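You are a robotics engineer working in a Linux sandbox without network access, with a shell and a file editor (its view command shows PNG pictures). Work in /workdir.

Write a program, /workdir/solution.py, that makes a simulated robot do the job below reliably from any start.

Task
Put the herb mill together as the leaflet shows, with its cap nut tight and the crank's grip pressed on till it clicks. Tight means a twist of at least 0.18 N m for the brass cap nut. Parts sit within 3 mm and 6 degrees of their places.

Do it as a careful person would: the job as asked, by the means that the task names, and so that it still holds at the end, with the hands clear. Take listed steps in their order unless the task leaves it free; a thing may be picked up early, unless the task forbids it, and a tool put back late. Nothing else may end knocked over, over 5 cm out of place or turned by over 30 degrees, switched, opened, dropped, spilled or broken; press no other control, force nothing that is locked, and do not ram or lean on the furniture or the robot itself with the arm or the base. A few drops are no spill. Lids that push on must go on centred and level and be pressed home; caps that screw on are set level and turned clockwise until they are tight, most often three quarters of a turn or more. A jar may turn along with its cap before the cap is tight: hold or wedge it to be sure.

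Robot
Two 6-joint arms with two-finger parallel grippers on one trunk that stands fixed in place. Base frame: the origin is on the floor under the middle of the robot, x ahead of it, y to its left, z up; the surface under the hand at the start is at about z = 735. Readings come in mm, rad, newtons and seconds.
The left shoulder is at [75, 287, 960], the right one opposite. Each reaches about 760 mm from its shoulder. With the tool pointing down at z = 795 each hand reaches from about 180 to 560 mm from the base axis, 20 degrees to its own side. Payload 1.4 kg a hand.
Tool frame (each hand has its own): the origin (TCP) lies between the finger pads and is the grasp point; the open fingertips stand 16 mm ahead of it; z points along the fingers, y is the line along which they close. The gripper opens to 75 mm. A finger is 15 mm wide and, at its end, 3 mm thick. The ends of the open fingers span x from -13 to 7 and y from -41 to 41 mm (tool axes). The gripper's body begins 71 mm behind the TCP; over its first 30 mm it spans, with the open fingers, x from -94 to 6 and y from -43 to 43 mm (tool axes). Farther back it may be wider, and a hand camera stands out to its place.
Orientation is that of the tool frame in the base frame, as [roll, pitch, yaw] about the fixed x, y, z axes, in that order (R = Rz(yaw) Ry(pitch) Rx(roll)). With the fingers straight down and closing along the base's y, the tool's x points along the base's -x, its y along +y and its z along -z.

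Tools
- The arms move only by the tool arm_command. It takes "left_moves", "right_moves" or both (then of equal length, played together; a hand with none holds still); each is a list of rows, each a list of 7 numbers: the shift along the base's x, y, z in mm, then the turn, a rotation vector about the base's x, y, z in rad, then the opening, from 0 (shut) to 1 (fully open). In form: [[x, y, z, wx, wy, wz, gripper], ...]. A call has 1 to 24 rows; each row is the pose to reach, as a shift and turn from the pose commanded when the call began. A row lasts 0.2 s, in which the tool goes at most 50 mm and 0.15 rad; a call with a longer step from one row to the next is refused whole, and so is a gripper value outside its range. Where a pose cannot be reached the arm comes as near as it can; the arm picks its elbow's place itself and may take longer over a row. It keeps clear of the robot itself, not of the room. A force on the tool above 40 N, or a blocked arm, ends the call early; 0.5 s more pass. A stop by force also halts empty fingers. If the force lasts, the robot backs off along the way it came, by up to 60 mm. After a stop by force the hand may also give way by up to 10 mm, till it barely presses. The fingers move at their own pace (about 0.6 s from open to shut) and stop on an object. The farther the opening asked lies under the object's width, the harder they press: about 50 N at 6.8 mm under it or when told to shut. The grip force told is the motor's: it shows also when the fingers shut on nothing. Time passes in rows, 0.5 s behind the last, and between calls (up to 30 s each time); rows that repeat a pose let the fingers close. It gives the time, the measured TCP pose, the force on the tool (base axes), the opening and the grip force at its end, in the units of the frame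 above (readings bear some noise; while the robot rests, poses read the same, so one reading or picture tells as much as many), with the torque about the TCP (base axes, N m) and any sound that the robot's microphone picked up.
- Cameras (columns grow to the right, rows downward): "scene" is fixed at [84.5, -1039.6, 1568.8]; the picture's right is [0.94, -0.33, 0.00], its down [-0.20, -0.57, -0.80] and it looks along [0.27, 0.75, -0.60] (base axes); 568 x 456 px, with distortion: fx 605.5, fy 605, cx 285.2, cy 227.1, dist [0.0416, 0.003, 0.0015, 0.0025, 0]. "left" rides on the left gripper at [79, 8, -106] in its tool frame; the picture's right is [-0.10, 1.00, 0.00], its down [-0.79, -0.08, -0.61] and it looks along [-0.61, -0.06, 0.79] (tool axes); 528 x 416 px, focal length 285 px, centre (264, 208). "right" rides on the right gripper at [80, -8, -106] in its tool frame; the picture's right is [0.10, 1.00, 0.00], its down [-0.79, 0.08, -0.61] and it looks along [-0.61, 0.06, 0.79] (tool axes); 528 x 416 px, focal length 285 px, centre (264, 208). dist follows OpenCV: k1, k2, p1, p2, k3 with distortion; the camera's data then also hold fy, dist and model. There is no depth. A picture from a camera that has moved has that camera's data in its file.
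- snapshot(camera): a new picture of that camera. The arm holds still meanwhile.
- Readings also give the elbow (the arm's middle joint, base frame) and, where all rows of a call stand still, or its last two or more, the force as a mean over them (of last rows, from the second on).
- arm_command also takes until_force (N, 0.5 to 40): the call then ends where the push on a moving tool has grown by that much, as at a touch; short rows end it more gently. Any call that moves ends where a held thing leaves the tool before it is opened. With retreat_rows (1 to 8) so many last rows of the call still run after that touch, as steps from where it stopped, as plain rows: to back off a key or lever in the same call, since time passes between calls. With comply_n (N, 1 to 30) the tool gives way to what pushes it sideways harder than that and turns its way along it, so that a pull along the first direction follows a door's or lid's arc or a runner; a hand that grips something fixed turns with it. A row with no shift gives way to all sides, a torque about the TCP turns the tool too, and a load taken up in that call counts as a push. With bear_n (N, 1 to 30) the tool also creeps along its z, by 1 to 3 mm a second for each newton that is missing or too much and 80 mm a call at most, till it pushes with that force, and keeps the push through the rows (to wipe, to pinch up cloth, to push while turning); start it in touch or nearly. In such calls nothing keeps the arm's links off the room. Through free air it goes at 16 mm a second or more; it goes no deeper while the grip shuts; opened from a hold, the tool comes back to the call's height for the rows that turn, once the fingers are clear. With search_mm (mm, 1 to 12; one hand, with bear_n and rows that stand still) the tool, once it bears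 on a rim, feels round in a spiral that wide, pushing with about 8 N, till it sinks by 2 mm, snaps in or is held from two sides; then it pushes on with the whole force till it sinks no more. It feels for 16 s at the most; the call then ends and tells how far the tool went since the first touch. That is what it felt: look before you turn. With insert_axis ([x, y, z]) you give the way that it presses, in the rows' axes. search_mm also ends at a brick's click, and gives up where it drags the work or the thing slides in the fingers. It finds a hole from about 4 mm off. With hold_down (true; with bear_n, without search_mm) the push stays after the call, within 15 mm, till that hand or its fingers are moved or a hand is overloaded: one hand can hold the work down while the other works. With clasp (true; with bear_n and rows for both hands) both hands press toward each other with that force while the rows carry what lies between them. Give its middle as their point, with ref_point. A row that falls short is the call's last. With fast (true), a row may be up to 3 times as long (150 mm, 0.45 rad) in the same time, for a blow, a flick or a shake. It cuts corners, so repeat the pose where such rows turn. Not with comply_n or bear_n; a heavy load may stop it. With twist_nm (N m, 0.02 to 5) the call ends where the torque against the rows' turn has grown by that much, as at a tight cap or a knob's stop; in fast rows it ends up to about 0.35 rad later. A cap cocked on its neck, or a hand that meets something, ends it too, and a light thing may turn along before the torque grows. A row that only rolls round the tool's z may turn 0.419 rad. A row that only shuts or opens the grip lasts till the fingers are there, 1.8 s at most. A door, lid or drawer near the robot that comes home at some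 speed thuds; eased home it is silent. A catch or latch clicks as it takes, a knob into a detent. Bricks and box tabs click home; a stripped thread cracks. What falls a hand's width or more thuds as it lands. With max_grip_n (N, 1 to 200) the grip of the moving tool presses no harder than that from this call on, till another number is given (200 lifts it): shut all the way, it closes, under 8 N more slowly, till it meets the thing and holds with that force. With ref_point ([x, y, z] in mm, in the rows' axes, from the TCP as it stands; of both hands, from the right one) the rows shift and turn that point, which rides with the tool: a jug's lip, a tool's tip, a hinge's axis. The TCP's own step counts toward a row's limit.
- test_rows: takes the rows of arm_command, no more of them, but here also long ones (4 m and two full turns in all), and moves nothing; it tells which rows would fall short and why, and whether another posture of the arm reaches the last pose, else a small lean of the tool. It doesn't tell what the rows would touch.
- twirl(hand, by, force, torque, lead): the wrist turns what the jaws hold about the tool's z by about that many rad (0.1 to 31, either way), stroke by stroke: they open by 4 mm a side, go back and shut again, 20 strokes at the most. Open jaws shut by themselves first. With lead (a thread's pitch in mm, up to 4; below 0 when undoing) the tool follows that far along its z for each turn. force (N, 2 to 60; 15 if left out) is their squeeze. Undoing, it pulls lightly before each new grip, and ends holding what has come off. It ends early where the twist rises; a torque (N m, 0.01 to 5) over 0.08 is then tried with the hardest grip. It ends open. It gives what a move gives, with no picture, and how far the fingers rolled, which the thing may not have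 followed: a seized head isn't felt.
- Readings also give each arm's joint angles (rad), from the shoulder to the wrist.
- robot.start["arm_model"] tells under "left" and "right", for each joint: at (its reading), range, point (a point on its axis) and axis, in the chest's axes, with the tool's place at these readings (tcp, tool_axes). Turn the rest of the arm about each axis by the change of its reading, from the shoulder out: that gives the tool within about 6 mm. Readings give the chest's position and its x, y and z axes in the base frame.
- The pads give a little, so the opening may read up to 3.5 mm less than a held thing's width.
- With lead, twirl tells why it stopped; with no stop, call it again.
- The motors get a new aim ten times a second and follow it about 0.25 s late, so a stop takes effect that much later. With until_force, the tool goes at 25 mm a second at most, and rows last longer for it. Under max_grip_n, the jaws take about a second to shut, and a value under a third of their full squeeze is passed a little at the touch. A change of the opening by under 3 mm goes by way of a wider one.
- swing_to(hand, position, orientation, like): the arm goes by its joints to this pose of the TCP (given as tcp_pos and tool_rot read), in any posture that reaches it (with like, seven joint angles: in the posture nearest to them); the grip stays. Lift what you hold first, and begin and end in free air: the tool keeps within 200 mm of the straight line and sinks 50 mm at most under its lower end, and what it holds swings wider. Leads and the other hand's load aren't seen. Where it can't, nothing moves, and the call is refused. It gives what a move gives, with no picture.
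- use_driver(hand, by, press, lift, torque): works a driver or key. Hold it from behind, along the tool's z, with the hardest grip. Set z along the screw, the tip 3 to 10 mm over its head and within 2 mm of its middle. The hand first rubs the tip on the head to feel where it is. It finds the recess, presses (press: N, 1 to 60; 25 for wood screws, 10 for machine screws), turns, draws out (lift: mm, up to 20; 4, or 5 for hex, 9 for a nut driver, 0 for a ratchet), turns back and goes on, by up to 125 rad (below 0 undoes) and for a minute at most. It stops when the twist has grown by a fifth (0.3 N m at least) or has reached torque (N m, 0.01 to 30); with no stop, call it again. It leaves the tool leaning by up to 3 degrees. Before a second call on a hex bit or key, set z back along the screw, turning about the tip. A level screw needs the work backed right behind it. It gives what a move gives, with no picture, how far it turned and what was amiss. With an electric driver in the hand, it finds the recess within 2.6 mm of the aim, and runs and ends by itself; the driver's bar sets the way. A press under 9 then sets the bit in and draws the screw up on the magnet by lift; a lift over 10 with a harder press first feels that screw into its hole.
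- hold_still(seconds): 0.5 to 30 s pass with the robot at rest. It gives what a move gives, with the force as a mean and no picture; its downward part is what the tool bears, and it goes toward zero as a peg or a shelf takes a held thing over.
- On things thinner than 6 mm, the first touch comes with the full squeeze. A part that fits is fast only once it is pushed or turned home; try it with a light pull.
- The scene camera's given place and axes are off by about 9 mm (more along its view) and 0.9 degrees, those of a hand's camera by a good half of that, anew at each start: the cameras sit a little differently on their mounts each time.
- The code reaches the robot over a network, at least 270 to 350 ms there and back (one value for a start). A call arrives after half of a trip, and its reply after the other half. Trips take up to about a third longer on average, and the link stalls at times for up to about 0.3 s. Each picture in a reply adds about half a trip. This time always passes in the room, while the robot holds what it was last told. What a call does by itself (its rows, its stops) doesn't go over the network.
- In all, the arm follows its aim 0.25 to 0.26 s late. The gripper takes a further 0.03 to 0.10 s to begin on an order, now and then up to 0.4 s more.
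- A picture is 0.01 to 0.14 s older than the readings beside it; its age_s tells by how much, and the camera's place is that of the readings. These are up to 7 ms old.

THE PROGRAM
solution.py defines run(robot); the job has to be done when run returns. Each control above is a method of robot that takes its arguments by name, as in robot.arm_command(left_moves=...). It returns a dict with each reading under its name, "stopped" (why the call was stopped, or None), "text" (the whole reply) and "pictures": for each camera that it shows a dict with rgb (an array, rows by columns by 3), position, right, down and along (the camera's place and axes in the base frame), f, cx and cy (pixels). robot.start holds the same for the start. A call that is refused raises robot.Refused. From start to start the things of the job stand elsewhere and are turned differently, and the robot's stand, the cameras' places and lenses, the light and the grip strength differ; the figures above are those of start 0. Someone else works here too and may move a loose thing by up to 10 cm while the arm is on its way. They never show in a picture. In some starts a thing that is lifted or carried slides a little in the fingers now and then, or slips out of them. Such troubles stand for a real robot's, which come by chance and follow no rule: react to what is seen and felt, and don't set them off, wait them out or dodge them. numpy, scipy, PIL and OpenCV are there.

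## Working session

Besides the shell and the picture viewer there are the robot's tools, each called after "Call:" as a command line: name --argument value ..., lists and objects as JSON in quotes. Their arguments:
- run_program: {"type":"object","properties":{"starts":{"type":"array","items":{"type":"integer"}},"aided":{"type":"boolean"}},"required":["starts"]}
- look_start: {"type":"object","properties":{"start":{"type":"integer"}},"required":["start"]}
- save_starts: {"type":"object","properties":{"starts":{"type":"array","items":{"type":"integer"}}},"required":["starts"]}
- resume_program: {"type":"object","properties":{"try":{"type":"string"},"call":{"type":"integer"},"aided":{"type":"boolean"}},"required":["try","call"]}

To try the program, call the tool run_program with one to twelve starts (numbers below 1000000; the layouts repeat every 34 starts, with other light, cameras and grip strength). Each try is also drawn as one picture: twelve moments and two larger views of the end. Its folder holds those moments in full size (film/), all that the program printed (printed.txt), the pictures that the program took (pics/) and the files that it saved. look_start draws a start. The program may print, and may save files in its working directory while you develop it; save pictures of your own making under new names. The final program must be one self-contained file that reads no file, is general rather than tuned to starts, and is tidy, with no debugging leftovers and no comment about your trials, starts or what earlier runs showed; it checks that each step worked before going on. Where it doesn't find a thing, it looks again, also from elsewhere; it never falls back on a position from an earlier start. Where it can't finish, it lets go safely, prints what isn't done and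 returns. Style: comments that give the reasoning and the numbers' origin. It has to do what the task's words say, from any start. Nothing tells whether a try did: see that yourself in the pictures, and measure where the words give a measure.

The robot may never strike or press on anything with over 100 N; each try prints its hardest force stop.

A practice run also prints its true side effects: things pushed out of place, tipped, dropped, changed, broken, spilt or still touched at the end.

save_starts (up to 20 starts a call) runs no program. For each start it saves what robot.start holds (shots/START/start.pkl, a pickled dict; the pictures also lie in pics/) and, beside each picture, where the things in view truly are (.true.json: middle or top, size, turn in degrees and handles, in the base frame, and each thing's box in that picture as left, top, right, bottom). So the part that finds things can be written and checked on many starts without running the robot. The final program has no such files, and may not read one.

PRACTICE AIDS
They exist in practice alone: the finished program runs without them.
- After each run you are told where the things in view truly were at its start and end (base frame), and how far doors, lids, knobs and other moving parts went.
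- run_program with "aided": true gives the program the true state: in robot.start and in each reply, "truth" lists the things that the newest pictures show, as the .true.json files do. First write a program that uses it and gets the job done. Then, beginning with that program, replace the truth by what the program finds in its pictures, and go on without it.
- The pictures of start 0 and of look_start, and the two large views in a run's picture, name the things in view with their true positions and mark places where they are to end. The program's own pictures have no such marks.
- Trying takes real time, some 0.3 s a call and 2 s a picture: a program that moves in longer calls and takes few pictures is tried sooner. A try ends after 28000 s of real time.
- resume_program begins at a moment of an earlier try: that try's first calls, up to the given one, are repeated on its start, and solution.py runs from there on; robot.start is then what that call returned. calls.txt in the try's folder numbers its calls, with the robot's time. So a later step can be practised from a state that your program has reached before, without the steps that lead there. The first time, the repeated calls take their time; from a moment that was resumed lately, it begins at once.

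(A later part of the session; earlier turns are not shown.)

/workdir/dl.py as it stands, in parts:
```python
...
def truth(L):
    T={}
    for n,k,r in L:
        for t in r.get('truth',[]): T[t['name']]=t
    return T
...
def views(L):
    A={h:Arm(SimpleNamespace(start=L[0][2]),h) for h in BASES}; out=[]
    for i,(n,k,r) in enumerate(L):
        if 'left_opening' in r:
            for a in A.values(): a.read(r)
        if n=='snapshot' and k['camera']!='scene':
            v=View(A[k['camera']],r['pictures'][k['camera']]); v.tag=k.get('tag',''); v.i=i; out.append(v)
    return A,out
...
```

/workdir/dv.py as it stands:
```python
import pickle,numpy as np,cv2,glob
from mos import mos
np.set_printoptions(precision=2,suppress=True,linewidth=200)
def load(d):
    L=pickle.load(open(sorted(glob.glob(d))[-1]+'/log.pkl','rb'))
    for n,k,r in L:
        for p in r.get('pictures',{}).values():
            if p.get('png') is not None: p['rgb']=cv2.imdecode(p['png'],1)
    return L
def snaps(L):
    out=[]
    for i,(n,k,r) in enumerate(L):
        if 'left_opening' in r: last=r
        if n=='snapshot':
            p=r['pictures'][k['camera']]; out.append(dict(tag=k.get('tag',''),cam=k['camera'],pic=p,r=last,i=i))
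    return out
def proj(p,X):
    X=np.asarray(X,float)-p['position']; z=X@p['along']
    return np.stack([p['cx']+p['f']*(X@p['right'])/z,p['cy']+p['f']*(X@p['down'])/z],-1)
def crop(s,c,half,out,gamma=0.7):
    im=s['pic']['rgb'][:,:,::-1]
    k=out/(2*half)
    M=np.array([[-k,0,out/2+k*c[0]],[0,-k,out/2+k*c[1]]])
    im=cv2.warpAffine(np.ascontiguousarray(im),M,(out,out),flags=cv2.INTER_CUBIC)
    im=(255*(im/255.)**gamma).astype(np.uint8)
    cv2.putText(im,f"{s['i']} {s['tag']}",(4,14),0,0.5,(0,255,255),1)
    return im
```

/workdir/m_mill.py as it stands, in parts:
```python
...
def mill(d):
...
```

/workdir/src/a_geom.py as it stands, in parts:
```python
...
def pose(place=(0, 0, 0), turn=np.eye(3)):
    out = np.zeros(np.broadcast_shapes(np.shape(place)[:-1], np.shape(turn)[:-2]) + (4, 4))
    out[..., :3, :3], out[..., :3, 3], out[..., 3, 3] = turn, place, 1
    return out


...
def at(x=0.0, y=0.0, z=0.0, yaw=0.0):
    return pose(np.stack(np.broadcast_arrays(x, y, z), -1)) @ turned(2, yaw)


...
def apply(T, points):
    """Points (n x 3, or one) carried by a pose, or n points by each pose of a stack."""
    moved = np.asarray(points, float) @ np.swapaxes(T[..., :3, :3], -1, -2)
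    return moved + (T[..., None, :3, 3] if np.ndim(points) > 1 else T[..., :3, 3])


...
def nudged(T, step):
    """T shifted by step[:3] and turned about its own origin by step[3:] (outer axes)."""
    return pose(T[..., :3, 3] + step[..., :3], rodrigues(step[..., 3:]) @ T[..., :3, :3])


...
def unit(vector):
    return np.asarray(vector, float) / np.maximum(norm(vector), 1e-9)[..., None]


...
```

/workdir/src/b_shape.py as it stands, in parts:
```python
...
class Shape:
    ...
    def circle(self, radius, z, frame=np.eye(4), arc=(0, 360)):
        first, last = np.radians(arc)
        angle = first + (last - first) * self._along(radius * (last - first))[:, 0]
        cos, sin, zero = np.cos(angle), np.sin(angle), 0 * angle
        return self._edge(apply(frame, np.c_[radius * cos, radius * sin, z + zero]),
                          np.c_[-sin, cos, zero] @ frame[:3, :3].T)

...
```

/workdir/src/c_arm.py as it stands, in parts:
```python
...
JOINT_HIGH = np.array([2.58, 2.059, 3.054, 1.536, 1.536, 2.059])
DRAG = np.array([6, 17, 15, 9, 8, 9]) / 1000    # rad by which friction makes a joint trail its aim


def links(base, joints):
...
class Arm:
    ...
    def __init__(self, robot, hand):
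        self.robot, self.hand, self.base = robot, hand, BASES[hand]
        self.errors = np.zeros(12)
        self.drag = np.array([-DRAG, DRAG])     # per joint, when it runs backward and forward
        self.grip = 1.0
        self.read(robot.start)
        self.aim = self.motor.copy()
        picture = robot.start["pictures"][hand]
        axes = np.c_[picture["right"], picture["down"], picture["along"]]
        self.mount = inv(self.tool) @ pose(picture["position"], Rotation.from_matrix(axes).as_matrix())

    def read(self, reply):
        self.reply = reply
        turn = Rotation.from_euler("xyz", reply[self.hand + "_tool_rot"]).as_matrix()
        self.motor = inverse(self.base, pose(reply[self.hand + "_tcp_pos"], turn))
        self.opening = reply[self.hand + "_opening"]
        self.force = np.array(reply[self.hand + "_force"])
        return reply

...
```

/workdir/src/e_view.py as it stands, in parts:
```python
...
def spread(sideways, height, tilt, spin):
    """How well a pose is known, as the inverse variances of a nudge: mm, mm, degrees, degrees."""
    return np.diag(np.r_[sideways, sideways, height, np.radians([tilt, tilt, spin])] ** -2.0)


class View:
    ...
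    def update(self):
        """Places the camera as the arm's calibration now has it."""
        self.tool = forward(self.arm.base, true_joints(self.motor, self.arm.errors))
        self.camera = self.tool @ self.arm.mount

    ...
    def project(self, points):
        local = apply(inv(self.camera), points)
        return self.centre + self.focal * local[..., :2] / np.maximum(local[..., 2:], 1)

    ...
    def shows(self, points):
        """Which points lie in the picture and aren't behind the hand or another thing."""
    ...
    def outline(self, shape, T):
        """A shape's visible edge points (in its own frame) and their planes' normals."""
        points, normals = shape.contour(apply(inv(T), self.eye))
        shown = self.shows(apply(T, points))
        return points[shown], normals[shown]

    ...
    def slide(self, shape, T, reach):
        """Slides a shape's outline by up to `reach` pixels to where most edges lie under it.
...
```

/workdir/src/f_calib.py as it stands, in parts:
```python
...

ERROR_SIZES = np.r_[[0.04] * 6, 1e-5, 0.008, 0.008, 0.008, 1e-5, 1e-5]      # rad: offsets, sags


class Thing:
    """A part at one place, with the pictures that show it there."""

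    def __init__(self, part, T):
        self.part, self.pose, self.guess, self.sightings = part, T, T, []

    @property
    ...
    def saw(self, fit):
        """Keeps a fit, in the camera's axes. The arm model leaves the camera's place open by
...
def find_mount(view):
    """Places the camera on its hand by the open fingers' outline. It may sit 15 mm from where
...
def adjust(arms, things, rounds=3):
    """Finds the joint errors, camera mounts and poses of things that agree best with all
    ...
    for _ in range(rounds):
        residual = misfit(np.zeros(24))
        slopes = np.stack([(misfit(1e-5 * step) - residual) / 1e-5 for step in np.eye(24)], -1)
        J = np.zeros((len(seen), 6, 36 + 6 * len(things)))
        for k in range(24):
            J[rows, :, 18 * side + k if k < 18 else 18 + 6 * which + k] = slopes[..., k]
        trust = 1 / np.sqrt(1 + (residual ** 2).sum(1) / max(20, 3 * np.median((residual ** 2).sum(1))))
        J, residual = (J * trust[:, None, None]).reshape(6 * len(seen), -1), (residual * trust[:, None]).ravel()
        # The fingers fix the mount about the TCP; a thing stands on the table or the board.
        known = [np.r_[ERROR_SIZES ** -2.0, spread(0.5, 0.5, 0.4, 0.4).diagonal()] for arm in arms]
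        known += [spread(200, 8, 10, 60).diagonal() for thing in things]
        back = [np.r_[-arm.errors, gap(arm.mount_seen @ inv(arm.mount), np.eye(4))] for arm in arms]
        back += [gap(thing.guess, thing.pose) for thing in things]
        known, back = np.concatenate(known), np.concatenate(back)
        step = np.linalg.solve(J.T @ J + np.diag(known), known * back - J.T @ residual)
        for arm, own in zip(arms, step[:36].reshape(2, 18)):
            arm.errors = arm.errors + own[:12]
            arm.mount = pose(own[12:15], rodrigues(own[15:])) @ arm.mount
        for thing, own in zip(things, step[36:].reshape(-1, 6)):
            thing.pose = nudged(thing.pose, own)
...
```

```bash
cd /workdir; export OPENBLAS_NUM_THREADS=1; python3 - <<'E'
s=open('src/f_calib.py').read()
s=s.replace("""ERROR_SIZES = np.r_[[0.04] * 6, 1e-5, 0.008, 0.008, 0.008, 1e-5, 1e-5]      # rad: offsets, sags
""","""ERROR_SIZES = np.radians([1.0, 1.3, 1.4, 2.2, 1.4, 1.8, 0.001, 0.3, 0.4, 0.8, 0.001, 0.001])     # offsets, sags
""")
s=s.replace("""    def __init__(self, part, T):
        self.part, self.pose, self.guess, self.sightings = part, T, T, []
""","""    def __init__(self, part, T, known=spread(200, 8, 10, 60)):
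        self.part, self.pose, self.sightings = part, T, []
        self.guess, self.known = T, known       # unless told otherwise: on the table, the board or its edge
""")
s=s.replace("known += [spread(200, 8, 10, 60).diagonal() for thing in things]","known += [thing.known.diagonal() for thing in things]")
s=s.replace("np.r_[-arm.errors, gap","np.r_[USUAL_ERRORS - arm.errors, gap").replace("; a thing stands on the table or the board.",".")
open('src/f_calib.py','w').write(s)
s=open('src/c_arm.py').read()
s=s.replace("self.errors = np.zeros(12)","self.errors = USUAL_ERRORS")
s=s.replace("""trail its aim
""","""trail its aim
USUAL_ERRORS = np.radians([0, 0, -0.4, 0.4, 0, 0, 0, 0.45, 0.6, 2.0, 0, 0])      # see true_joints
""")
open('src/c_arm.py','w').write(s)
E
cat > t4.py <<'E'
from dl import *
cal={}; ims=[]
for st in range(11):
    L=load(f'runs/010_start{st}'); tr=truth(L); A,Vs=views(L)
    for h,a in A.items():
        a.opening=75; find_mount([v for v in Vs if v.arm is a][0])
    t=tr['mill body']; T0=at(*t['centre'],t['yaw'])@pose(-MILL.middle); mill=Thing(MILL,T0,spread(0.5,0.7,0.1+t['tilt'],0.5)); arms=list(A.values())
    for v in [v for v in Vs if v.tag=='cal']+[v for v in Vs if v.tag=='survey']:
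        v.update(); s=unit(mill.middle-v.eye); first=sum(x.arm is v.arm for x in mill.sightings)<3
        if len(v.outline(MILL.shape,mill.pose)[0])<300: continue
        tries=sorted([v.slide(MILL.shape,nudged(mill.pose,np.r_[s*d,s*r]),55 if first else 20) for d in ((-25,-12,0,12,25) if first else (0,)) for r in ((-.09,-.06,-.03,0,.03,.06,.09) if first else (0,))],key=lambda x:-x[0])
        f=max([v.fit(MILL.shape,T,spread(30,30,10,10),(5,5,4,4,3,3,2,2,1.5,1.5)) for _,T in tries[:3]],key=lambda f:f.share)
        if f.share>0.66: mill.saw(f); res=adjust(arms,[mill],2)
    cal[st]=({h:(a.errors,a.mount,a.mount_seen) for h,a in A.items()},mill.pose)
    b=tr['mill work board']; B=at(*b['centre'][:2],748,b['yaw']+90)
    g=np.stack(np.meshgrid(np.arange(420,-420,-1.4),np.arange(200,-200,-1.4)),-1)[...,::-1]; X=apply(B,np.c_[g.reshape(-1,2),np.zeros(g.size//2)]); st_=[]
    for v in Vs:
        if v.tag!='survey': continue
        v.update(); uv=v.project(X).reshape(*g.shape).astype(np.float32); im=cv2.remap(v.rgb,uv-0.5,None,cv2.INTER_LINEAR).astype(np.float32); im[~v.shows(X).reshape(g.shape[:2])]=np.nan; st_.append(im)
    im=np.nan_to_num(np.nanmedian(st_,0)).astype(np.uint8)[:,:,::-1].copy()
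    for x in (-150,150):
        for y in (-400,400): cv2.circle(im,(int((420-y)/1.4),int((200-x)/1.4)),2,(0,255,0),-1)
    ims.append(im); print(st,len(mill.sightings),np.median(res).round(1),b['centre'],b['yaw'],tr.get('mill leaflet'))
pickle.dump(cal,open('cal2.pkl','wb')); mos(ims[:9],'v/a.png',3)
E
python3 -W ignore t4.py
```

```text
0 21 2.3 [368.0, -54.0, 745.0] -90.0 {'name': 'mill leaflet', 'centre': [761.0, -32.0, 868.0], 'size': [420.0, 193.0, 265.0], 'yaw': -85.0, 'tilt': 0, 'foot_top_z': [735.0, 1000.0]}
1 19 2.7 [357.0, -62.0, 745.0] -90.0 {'name': 'mill leaflet', 'centre': [748.0, -12.0, 868.0], 'size': [420.0, 193.0, 265.0], 'yaw': -88.0, 'tilt': 0, 'foot_top_z': [735.0, 1000.0]}
2 21 3.6 [498.0, -27.0, 745.0] -89.0 {'name': 'mill leaflet', 'centre': [855.0, 10.0, 868.0], 'size': [420.0, 193.0, 265.0], 'yaw': -75.0, 'tilt': 0, 'foot_top_z': [735.0, 1000.0]}
3 21 3.0 [411.0, -134.0, 745.0] -90.0 {'name': 'mill leaflet', 'centre': [805.0, -120.0, 868.0], 'size': [420.0, 193.0, 265.0], 'yaw': -96.0, 'tilt': 0, 'foot_top_z': [735.0, 1000.0]}
4 20 3.9 [461.0, -34.0, 745.0] -90.0 {'name': 'mill leaflet', 'centre': [857.0, 36.0, 868.0], 'size': [420.0, 193.0, 265.0], 'yaw': -97.0, 'tilt': 0, 'foot_top_z': [735.0, 1000.0]}
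5 20 3.8 [411.0, -34.0, 745.0] -90.0 {'name': 'mill leaflet', 'centre': [784.0, 99.0, 868.0], 'size': [420.0, 193.0, 265.0], 'yaw': -98.0, 'tilt': 0, 'foot_top_z': [735.0, 1000.0]}
6 21 4.0 [358.0, 15.0, 745.0] -91.0 {'name': 'mill leaflet', 'centre': [728.0, 16.0, 868.0], 'size': [420.0, 193.0, 265.0], 'yaw': -84.0, 'tilt': 0, 'foot_top_z': [735.0, 1000.0]}
7 21 3.4 [362.0, -93.0, 745.0] -90.0 {'name': 'mill leaflet', 'centre': [734.0, -96.0, 868.0], 'size': [420.0, 193.0, 265.0], 'yaw': -106.0, 'tilt': 0, 'foot_top_z': [735.0, 1000.0]}
8 20 3.2 [311.0, 16.0, 745.0] -90.0 {'name': 'mill leaflet', 'centre': [640.0, 0.0, 868.0], 'size': [420.0, 193.0, 265.0], 'yaw': -97.0, 'tilt': 0, 'foot_top_z': [735.0, 1000.0]}
9 21 2.7 [411.0, 16.0, 745.0] -90.0 {'name': 'mill leaflet', 'centre': [784.0, -54.0, 868.0], 'size': [420.0, 193.0, 265.0], 'yaw': -91.0, 'tilt': 0, 'foot_top_z': [735.0, 1000.0]}
10 20 3.0 [405.0, 86.0, 745.0] -89.0 {'name': 'mill leaflet', 'centre': [786.0, 92.0, 868.0], 'size': [420.0, 193.0, 265.0], 'yaw': -90.0, 'tilt': 0, 'foot_top_z': [735.0, 1000.0]}
```

View /workdir/v/a.png

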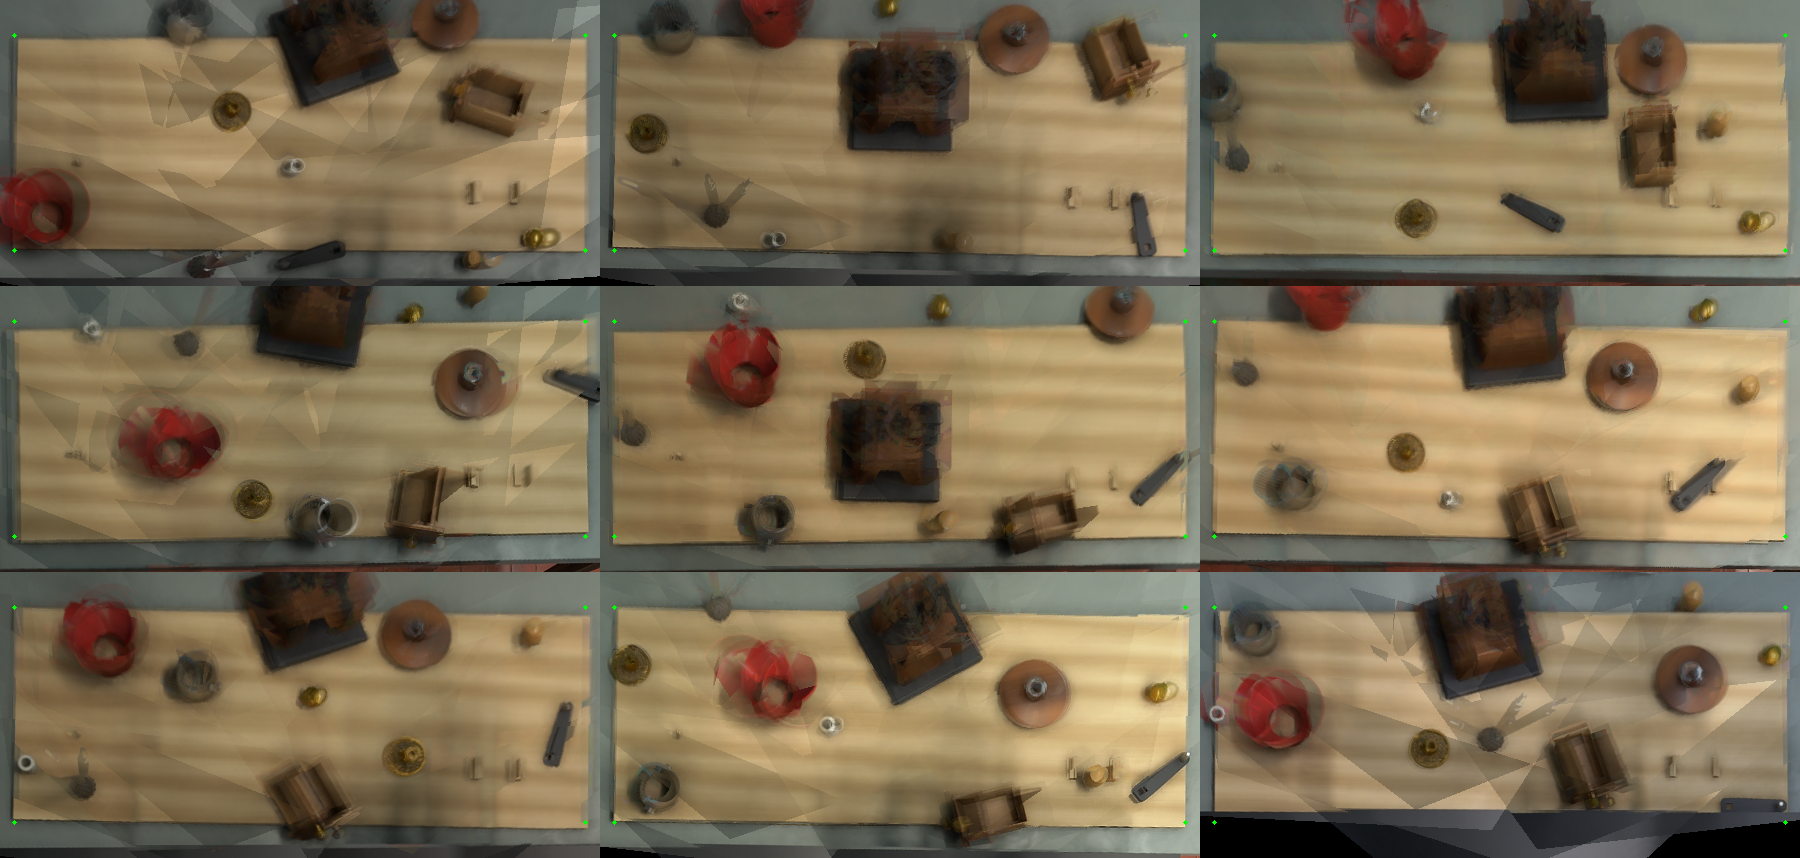

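```bash
cd /workdir && ls -la && wc -l src/*.py && cat src/a_geom.py src/b_shape.py
```

```text
total 648
drwxr-xr-x  8 agent agent   4096 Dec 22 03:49 .
drwxr-xr-x 22 root  root    4096 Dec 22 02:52 ..
-rw-r--r--  1 agent agent 329854 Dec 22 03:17 cal.pkl
-rw-r--r--  1 agent agent  11881 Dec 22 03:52 cal2.pkl
-rw-r--r--  1 agent agent 173964 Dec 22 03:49 cal3.pkl
-rw-r--r--  1 agent agent   1191 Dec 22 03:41 dev_head.py
-rw-r--r--  1 agent agent   4941 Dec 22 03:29 dfit.py
-rw-r--r--  1 agent agent   1492 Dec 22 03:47 dl.py
-rw-r--r--  1 agent agent   1121 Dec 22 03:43 dv.py
-rw-r--r--  1 agent agent   1957 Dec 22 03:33 e1.py
-rw-r--r--  1 agent agent   1756 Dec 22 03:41 e2.py
-rw-r--r--  1 agent agent    815 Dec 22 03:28 f1.py
-rw-r--r--  1 agent agent   3213 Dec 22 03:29 f2.py
-rw-r--r--  1 agent agent   2160 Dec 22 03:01 kin.py
-rw-r--r--  1 agent agent   3433 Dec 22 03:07 lib0.py
-rw-r--r--  1 agent agent    718 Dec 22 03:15 m2.py
-rw-r--r--  1 agent agent   2068 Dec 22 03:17 m3.py
-rw-r--r--  1 agent agent    816 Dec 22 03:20 m4.py
-rw-r--r--  1 agent agent   5222 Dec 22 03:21 m5.py
-rw-r--r--  1 agent agent   1565 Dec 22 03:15 m_mill.py
-rw-r--r--  1 agent agent    779 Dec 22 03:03 mos.py
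drwxr-xr-x  2 agent agent   4096 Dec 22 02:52 pics
drwxr-xr-x 24 agent agent   4096 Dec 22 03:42 runs
drwxr-xr-x 42 agent agent   4096 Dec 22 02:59 shots
-rw-r--r--  1 agent agent  15373 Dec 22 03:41 solution.py
drwxr-xr-x  2 agent agent   4096 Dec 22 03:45 src
drwxr-xr-x  3 agent agent   4096 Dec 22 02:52 start0
-rw-r--r--  1 agent agent   1239 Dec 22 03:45 t1.py
-rw-r--r--  1 agent agent   1274 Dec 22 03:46 t2.py
-rw-r--r--  1 agent agent   2060 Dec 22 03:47 t3.py
-rw-r--r--  1 agent agent   1956 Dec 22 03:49 t4.py
-rw-r--r--  1 agent agent    549 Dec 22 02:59 tab.py
drwxr-xr-x  2 agent agent   4096 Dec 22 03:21 v
  101 src/a_geom.py
  141 src/b_shape.py
  191 src/c_arm.py
   85 src/d_parts.py
  139 src/e_view.py
   92 src/f_calib.py
  749 total
import itertools
from functools import cached_property
from types import SimpleNamespace

import cv2
import numpy as np
from scipy.spatial import ConvexHull
from scipy.spatial.transform import Rotation

# ---------------------------------------------------------------------------
# Poses: 4x4 matrices in mm, singly or in stacks. Angles are in degrees, except for
# joint angles and rotation vectors.
# ---------------------------------------------------------------------------

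UP = np.array([0.0, 0.0, 1.0])


def rodrigues(vector):
    return Rotation.from_rotvec(np.array(vector, float)).as_matrix()


def rotvec(matrix):
    return Rotation.from_matrix(matrix).as_rotvec()


def pose(place=(0, 0, 0), turn=np.eye(3)):
    out = np.zeros(np.broadcast_shapes(np.shape(place)[:-1], np.shape(turn)[:-2]) + (4, 4))
    out[..., :3, :3], out[..., :3, 3], out[..., 3, 3] = turn, place, 1
    return out


def turned(axis, angle):
    """A turn about the x, y or z axis (0, 1, 2) as a pose."""
    angle = np.radians(angle)
    out = pose(np.zeros(np.shape(angle) + (3,)))
    i, j = (axis + 1) % 3, (axis + 2) % 3
    out[..., i, i] = out[..., j, j] = np.cos(angle)
    out[..., j, i], out[..., i, j] = np.sin(angle), -np.sin(angle)
    return out


def at(x=0.0, y=0.0, z=0.0, yaw=0.0):
    return pose(np.stack(np.broadcast_arrays(x, y, z), -1)) @ turned(2, yaw)


def inv(T):
    back = np.swapaxes(T[..., :3, :3], -1, -2)
    return pose(-(back @ T[..., :3, 3:])[..., 0], back)


def apply(T, points):
    """Points (n x 3, or one) carried by a pose, or n points by each pose of a stack."""
    moved = np.asarray(points, float) @ np.swapaxes(T[..., :3, :3], -1, -2)
    return moved + (T[..., None, :3, 3] if np.ndim(points) > 1 else T[..., :3, 3])


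def shifted(T, by):
    return pose(T[..., :3, 3] + by, T[..., :3, :3])


def nudged(T, step):
    """T shifted by step[:3] and turned about its own origin by step[3:] (outer axes)."""
    return pose(T[..., :3, 3] + step[..., :3], rodrigues(step[..., 3:]) @ T[..., :3, :3])


def gap(to, start):
    """The step that nudges `start` onto `to`."""
    turn = to[..., :3, :3] @ np.swapaxes(start[..., :3, :3], -1, -2)
    return np.concatenate([to[..., :3, 3] - start[..., :3, 3], rotvec(turn)], -1)


def norm(vector):
    return np.linalg.norm(vector, axis=-1)


def unit(vector):
    return np.asarray(vector, float) / np.maximum(norm(vector), 1e-9)[..., None]


def wrap(angle, period=360.0):
    return (angle + period / 2) % period - period / 2


def heading(vector):
    return np.degrees(np.arctan2(vector[..., 1], vector[..., 0]))


def yaw_of(T):
    return np.degrees(np.arctan2(T[..., 1, 0] - T[..., 0, 1], T[..., 0, 0] + T[..., 1, 1]))


def tilt_of(T):
    return np.degrees(np.arccos(np.clip(T[..., 2, 2], -1, 1)))


def swing_between(a, b):
    """The least rotation that takes direction a to direction b."""
    axis = np.cross(a, b)
    return rodrigues(unit(axis) * np.arctan2(norm(axis), np.dot(a, b)))


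# ---------------------------------------------------------------------------
# Shapes: the edges that a camera can see of a thing, and its solids, which hide edges
# and stand in the hand's way.
# ---------------------------------------------------------------------------

class Shape:
    def __init__(self, spacing=1.5):
        self.spacing = spacing
        self.points = np.zeros((0, 3))
        self.tangents = np.zeros((0, 3))
        self.curved = []                    # turned surfaces: their outline depends on the view
        self.solids = []                    # each gives the signed distance of points
        self.cloud = np.zeros((0, 3))       # points that span the solids

    def _edge(self, points, tangents):
        self.points = np.vstack([self.points, points])
        self.tangents = np.vstack([self.tangents, tangents])
        return self

    def _along(self, length):
        count = max(2, int(length / self.spacing + 0.37))
        return (np.arange(count)[:, None] + 0.5) / count

    def lines(self, *corners):
        for a, b in zip(np.array(corners, float), np.array(corners[1:], float)):
            share = self._along(norm(b - a))
            self._edge(a + share * (b - a), np.tile(unit(b - a), (len(share), 1)))
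        return self

    def loop(self, corners, z):
        return self.lines(*[(x, y, z) for x, y in [*corners, corners[0]]])

    def circle(self, radius, z, frame=np.eye(4), arc=(0, 360)):
        first, last = np.radians(arc)
        angle = first + (last - first) * self._along(radius * (last - first))[:, 0]
        cos, sin, zero = np.cos(angle), np.sin(angle), 0 * angle
        return self._edge(apply(frame, np.c_[radius * cos, radius * sin, z + zero]),
                          np.c_[-sin, cos, zero] @ frame[:3, :3].T)

    def convex(self, corners):
        planes = np.unique(ConvexHull(corners).equations.round(5), axis=0)
        self.solids.append(lambda X: (planes[:, :3] @ X.T + planes[:, 3:]).max(0))
        self.cloud = np.vstack([self.cloud, corners])
        return self

    def prism(self, corners, low, high, edges=True):
        if edges:
            self.loop(corners, low).loop(corners, high)
            for x, y in corners if len(corners) == 4 else ():
                self.lines((x, y, low), (x, y, high))
        return self.convex([(x, y, z) for x, y in corners for z in (low, high)])

    def box(self, x0, x1, y0, y1, low, high, edges=True):
        return self.prism(rectangle(x0, x1, y0, y1), low, high, edges)

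    def lathe(self, profile, circles=(), outlines=(), frame=np.eye(4)):
        """A turned solid. profile: the (radius, z) corners of its section; circles: those
        corners that show as an edge; outlines: those sides (from corner i to the next)
        whose outline shows."""
        profile = np.array(profile, float)
        for i in circles:
            self.circle(*profile[i], frame)
        for i in outlines:
            a, b = profile[i], profile[i + 1]
            self.curved.append((frame, a + self._along(norm(b - a)) * (b - a), unit(b - a)[::-1] * [1, -1]))
        # The section's distance field, as a raster of 0.2 mm.
        low, high = np.array([-20, profile[:, 1].min() - 20]), profile.max(0) + 20
        section = np.zeros(np.round((high - low) * 5 + 1).astype(int)[::-1], np.uint8)
        across = np.where(profile[:, :1] == 0, profile - [20, 0], profile)
        cv2.fillPoly(section, [np.round((across - low) * 5).astype(np.int32)], 1)
        field = (cv2.distanceTransform(1 - section, cv2.DIST_L2, 5) - cv2.distanceTransform(section, cv2.DIST_L2, 5)) / 5
        back = inv(frame)

        def distance(X):
            X = apply(back, X)
            spot = np.c_[np.hypot(X[:, 0], X[:, 1]), X[:, 2]]
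            inside = np.clip(spot, low, high)
            col, row = ((inside - low) * 5 + 0.4).astype(int).T
            return field[row, col] + np.abs(spot - inside).max(1) + 0.2
        self.solids.append(distance)
        rings = [apply(turned(2, np.arange(0, 360, 22.5)), (r, 0, z)) for r, z in profile]
        self.cloud = np.unique(np.vstack([self.cloud, apply(frame, np.vstack(rings))]).round(2), axis=0)
        return self

    def contour(self, eye):
        """The edge points that this shape shows to an eye, and at each the normal of the plane
        through the eye that touches the edge."""
        points, normals = [self.points], [np.cross(self.tangents, self.points - eye)]
        for frame, samples, (n_r, n_z) in self.curved:
            local = apply(inv(frame), eye)
            cos = (n_r * samples[:, 0] + n_z * (samples[:, 1] - local[2])) / (n_r * np.hypot(*local[:2]) + 1e-9)
            r, z, cos = np.c_[samples, cos][np.abs(cos) < 0.97].T
            for side in (-1, 1):
                angle = np.arctan2(local[1], local[0]) + side * np.arccos(cos)
                c, s = np.cos(angle), np.sin(angle)
                points.append(apply(frame, np.c_[r * c, r * s, z]))
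                normals.append(np.c_[n_r * c, n_r * s, n_z + 0 * c] @ frame[:3, :3].T)
        points, normals = np.vstack(points), np.vstack(normals)
        shown = ~self.hides(points, eye)
        return points[shown], normals[shown]

    def distance(self, points):
        return np.min([solid(points) for solid in self.solids], 0)

    def hides(self, points, eye, margin=-0.35):
        """Which of the points this shape hides from the eye: rays are probed every 1.5 mm."""
        hidden = np.zeros(len(points), bool)
        box = np.array([self.cloud.min(0) - 2, self.cloud.max(0) + 2])
        rays = unit(eye - points)
        ends = (box[:, None] - points) / np.where(np.abs(rays) < 1e-6, 1e-6, rays)
        near, far = np.maximum(ends.min(0).max(1), 0), np.minimum(ends.max(0).min(1), norm(eye - points))
        steps = np.arange(0.7, min(200, (far - near).max(initial=0)), 1.5)
        ray, step = np.nonzero(near[:, None] + steps < far[:, None])
        if len(ray):
            hidden[ray[self.distance(points[ray] + rays[ray] * (near[ray] + steps[step])[:, None]) < margin]] = True
        return hidden


def rectangle(x0, x1, y0, y1):
    return [(x0, y0), (x1, y0), (x1, y1), (x0, y1)]


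def finger_pieces(opening):
    """The fingers as convex pieces in the tool frame: plates with a straight edge at +x and
    a slanting one at -x that thicken outward (measured in the hand cameras)."""
    sections = [(16.3, -8.5, 5.1, 0.0, 2.8), (-11.0, -30.5, 5.4, 1.0, 7.4), (-44.6, -62.0, 5.6, 2.0, 21.4),
                (-58.0, -94.0, 6.0, 2.0, 22.0)]
    return [np.array([(x, side * (y + opening / 2), z) for z, x0, x1, *ys in pair for x in (x0, x1) for y in ys])
            for side in (-1, 1) for pair in zip(sections, sections[1:])]


def finger_edges(opening):
    """The open fingers' outline as the hand's own camera sees it."""
    shape = Shape(2.0).convex(np.eye(4, 3))
    for side in (-1, 1):
        outline = np.array([(-45, 1.8, -28.3), (-8.5, 0, 15.3), (5.1, 0, 16.4), (5.1, 2.8, 16.4),
                            (5.4, 7.4, -10.9), (5.6, 21.4, -44.6)])
        shape.lines(*(outline + [0, opening / 2, 0]) * [1, side, 1])
    return shape
```

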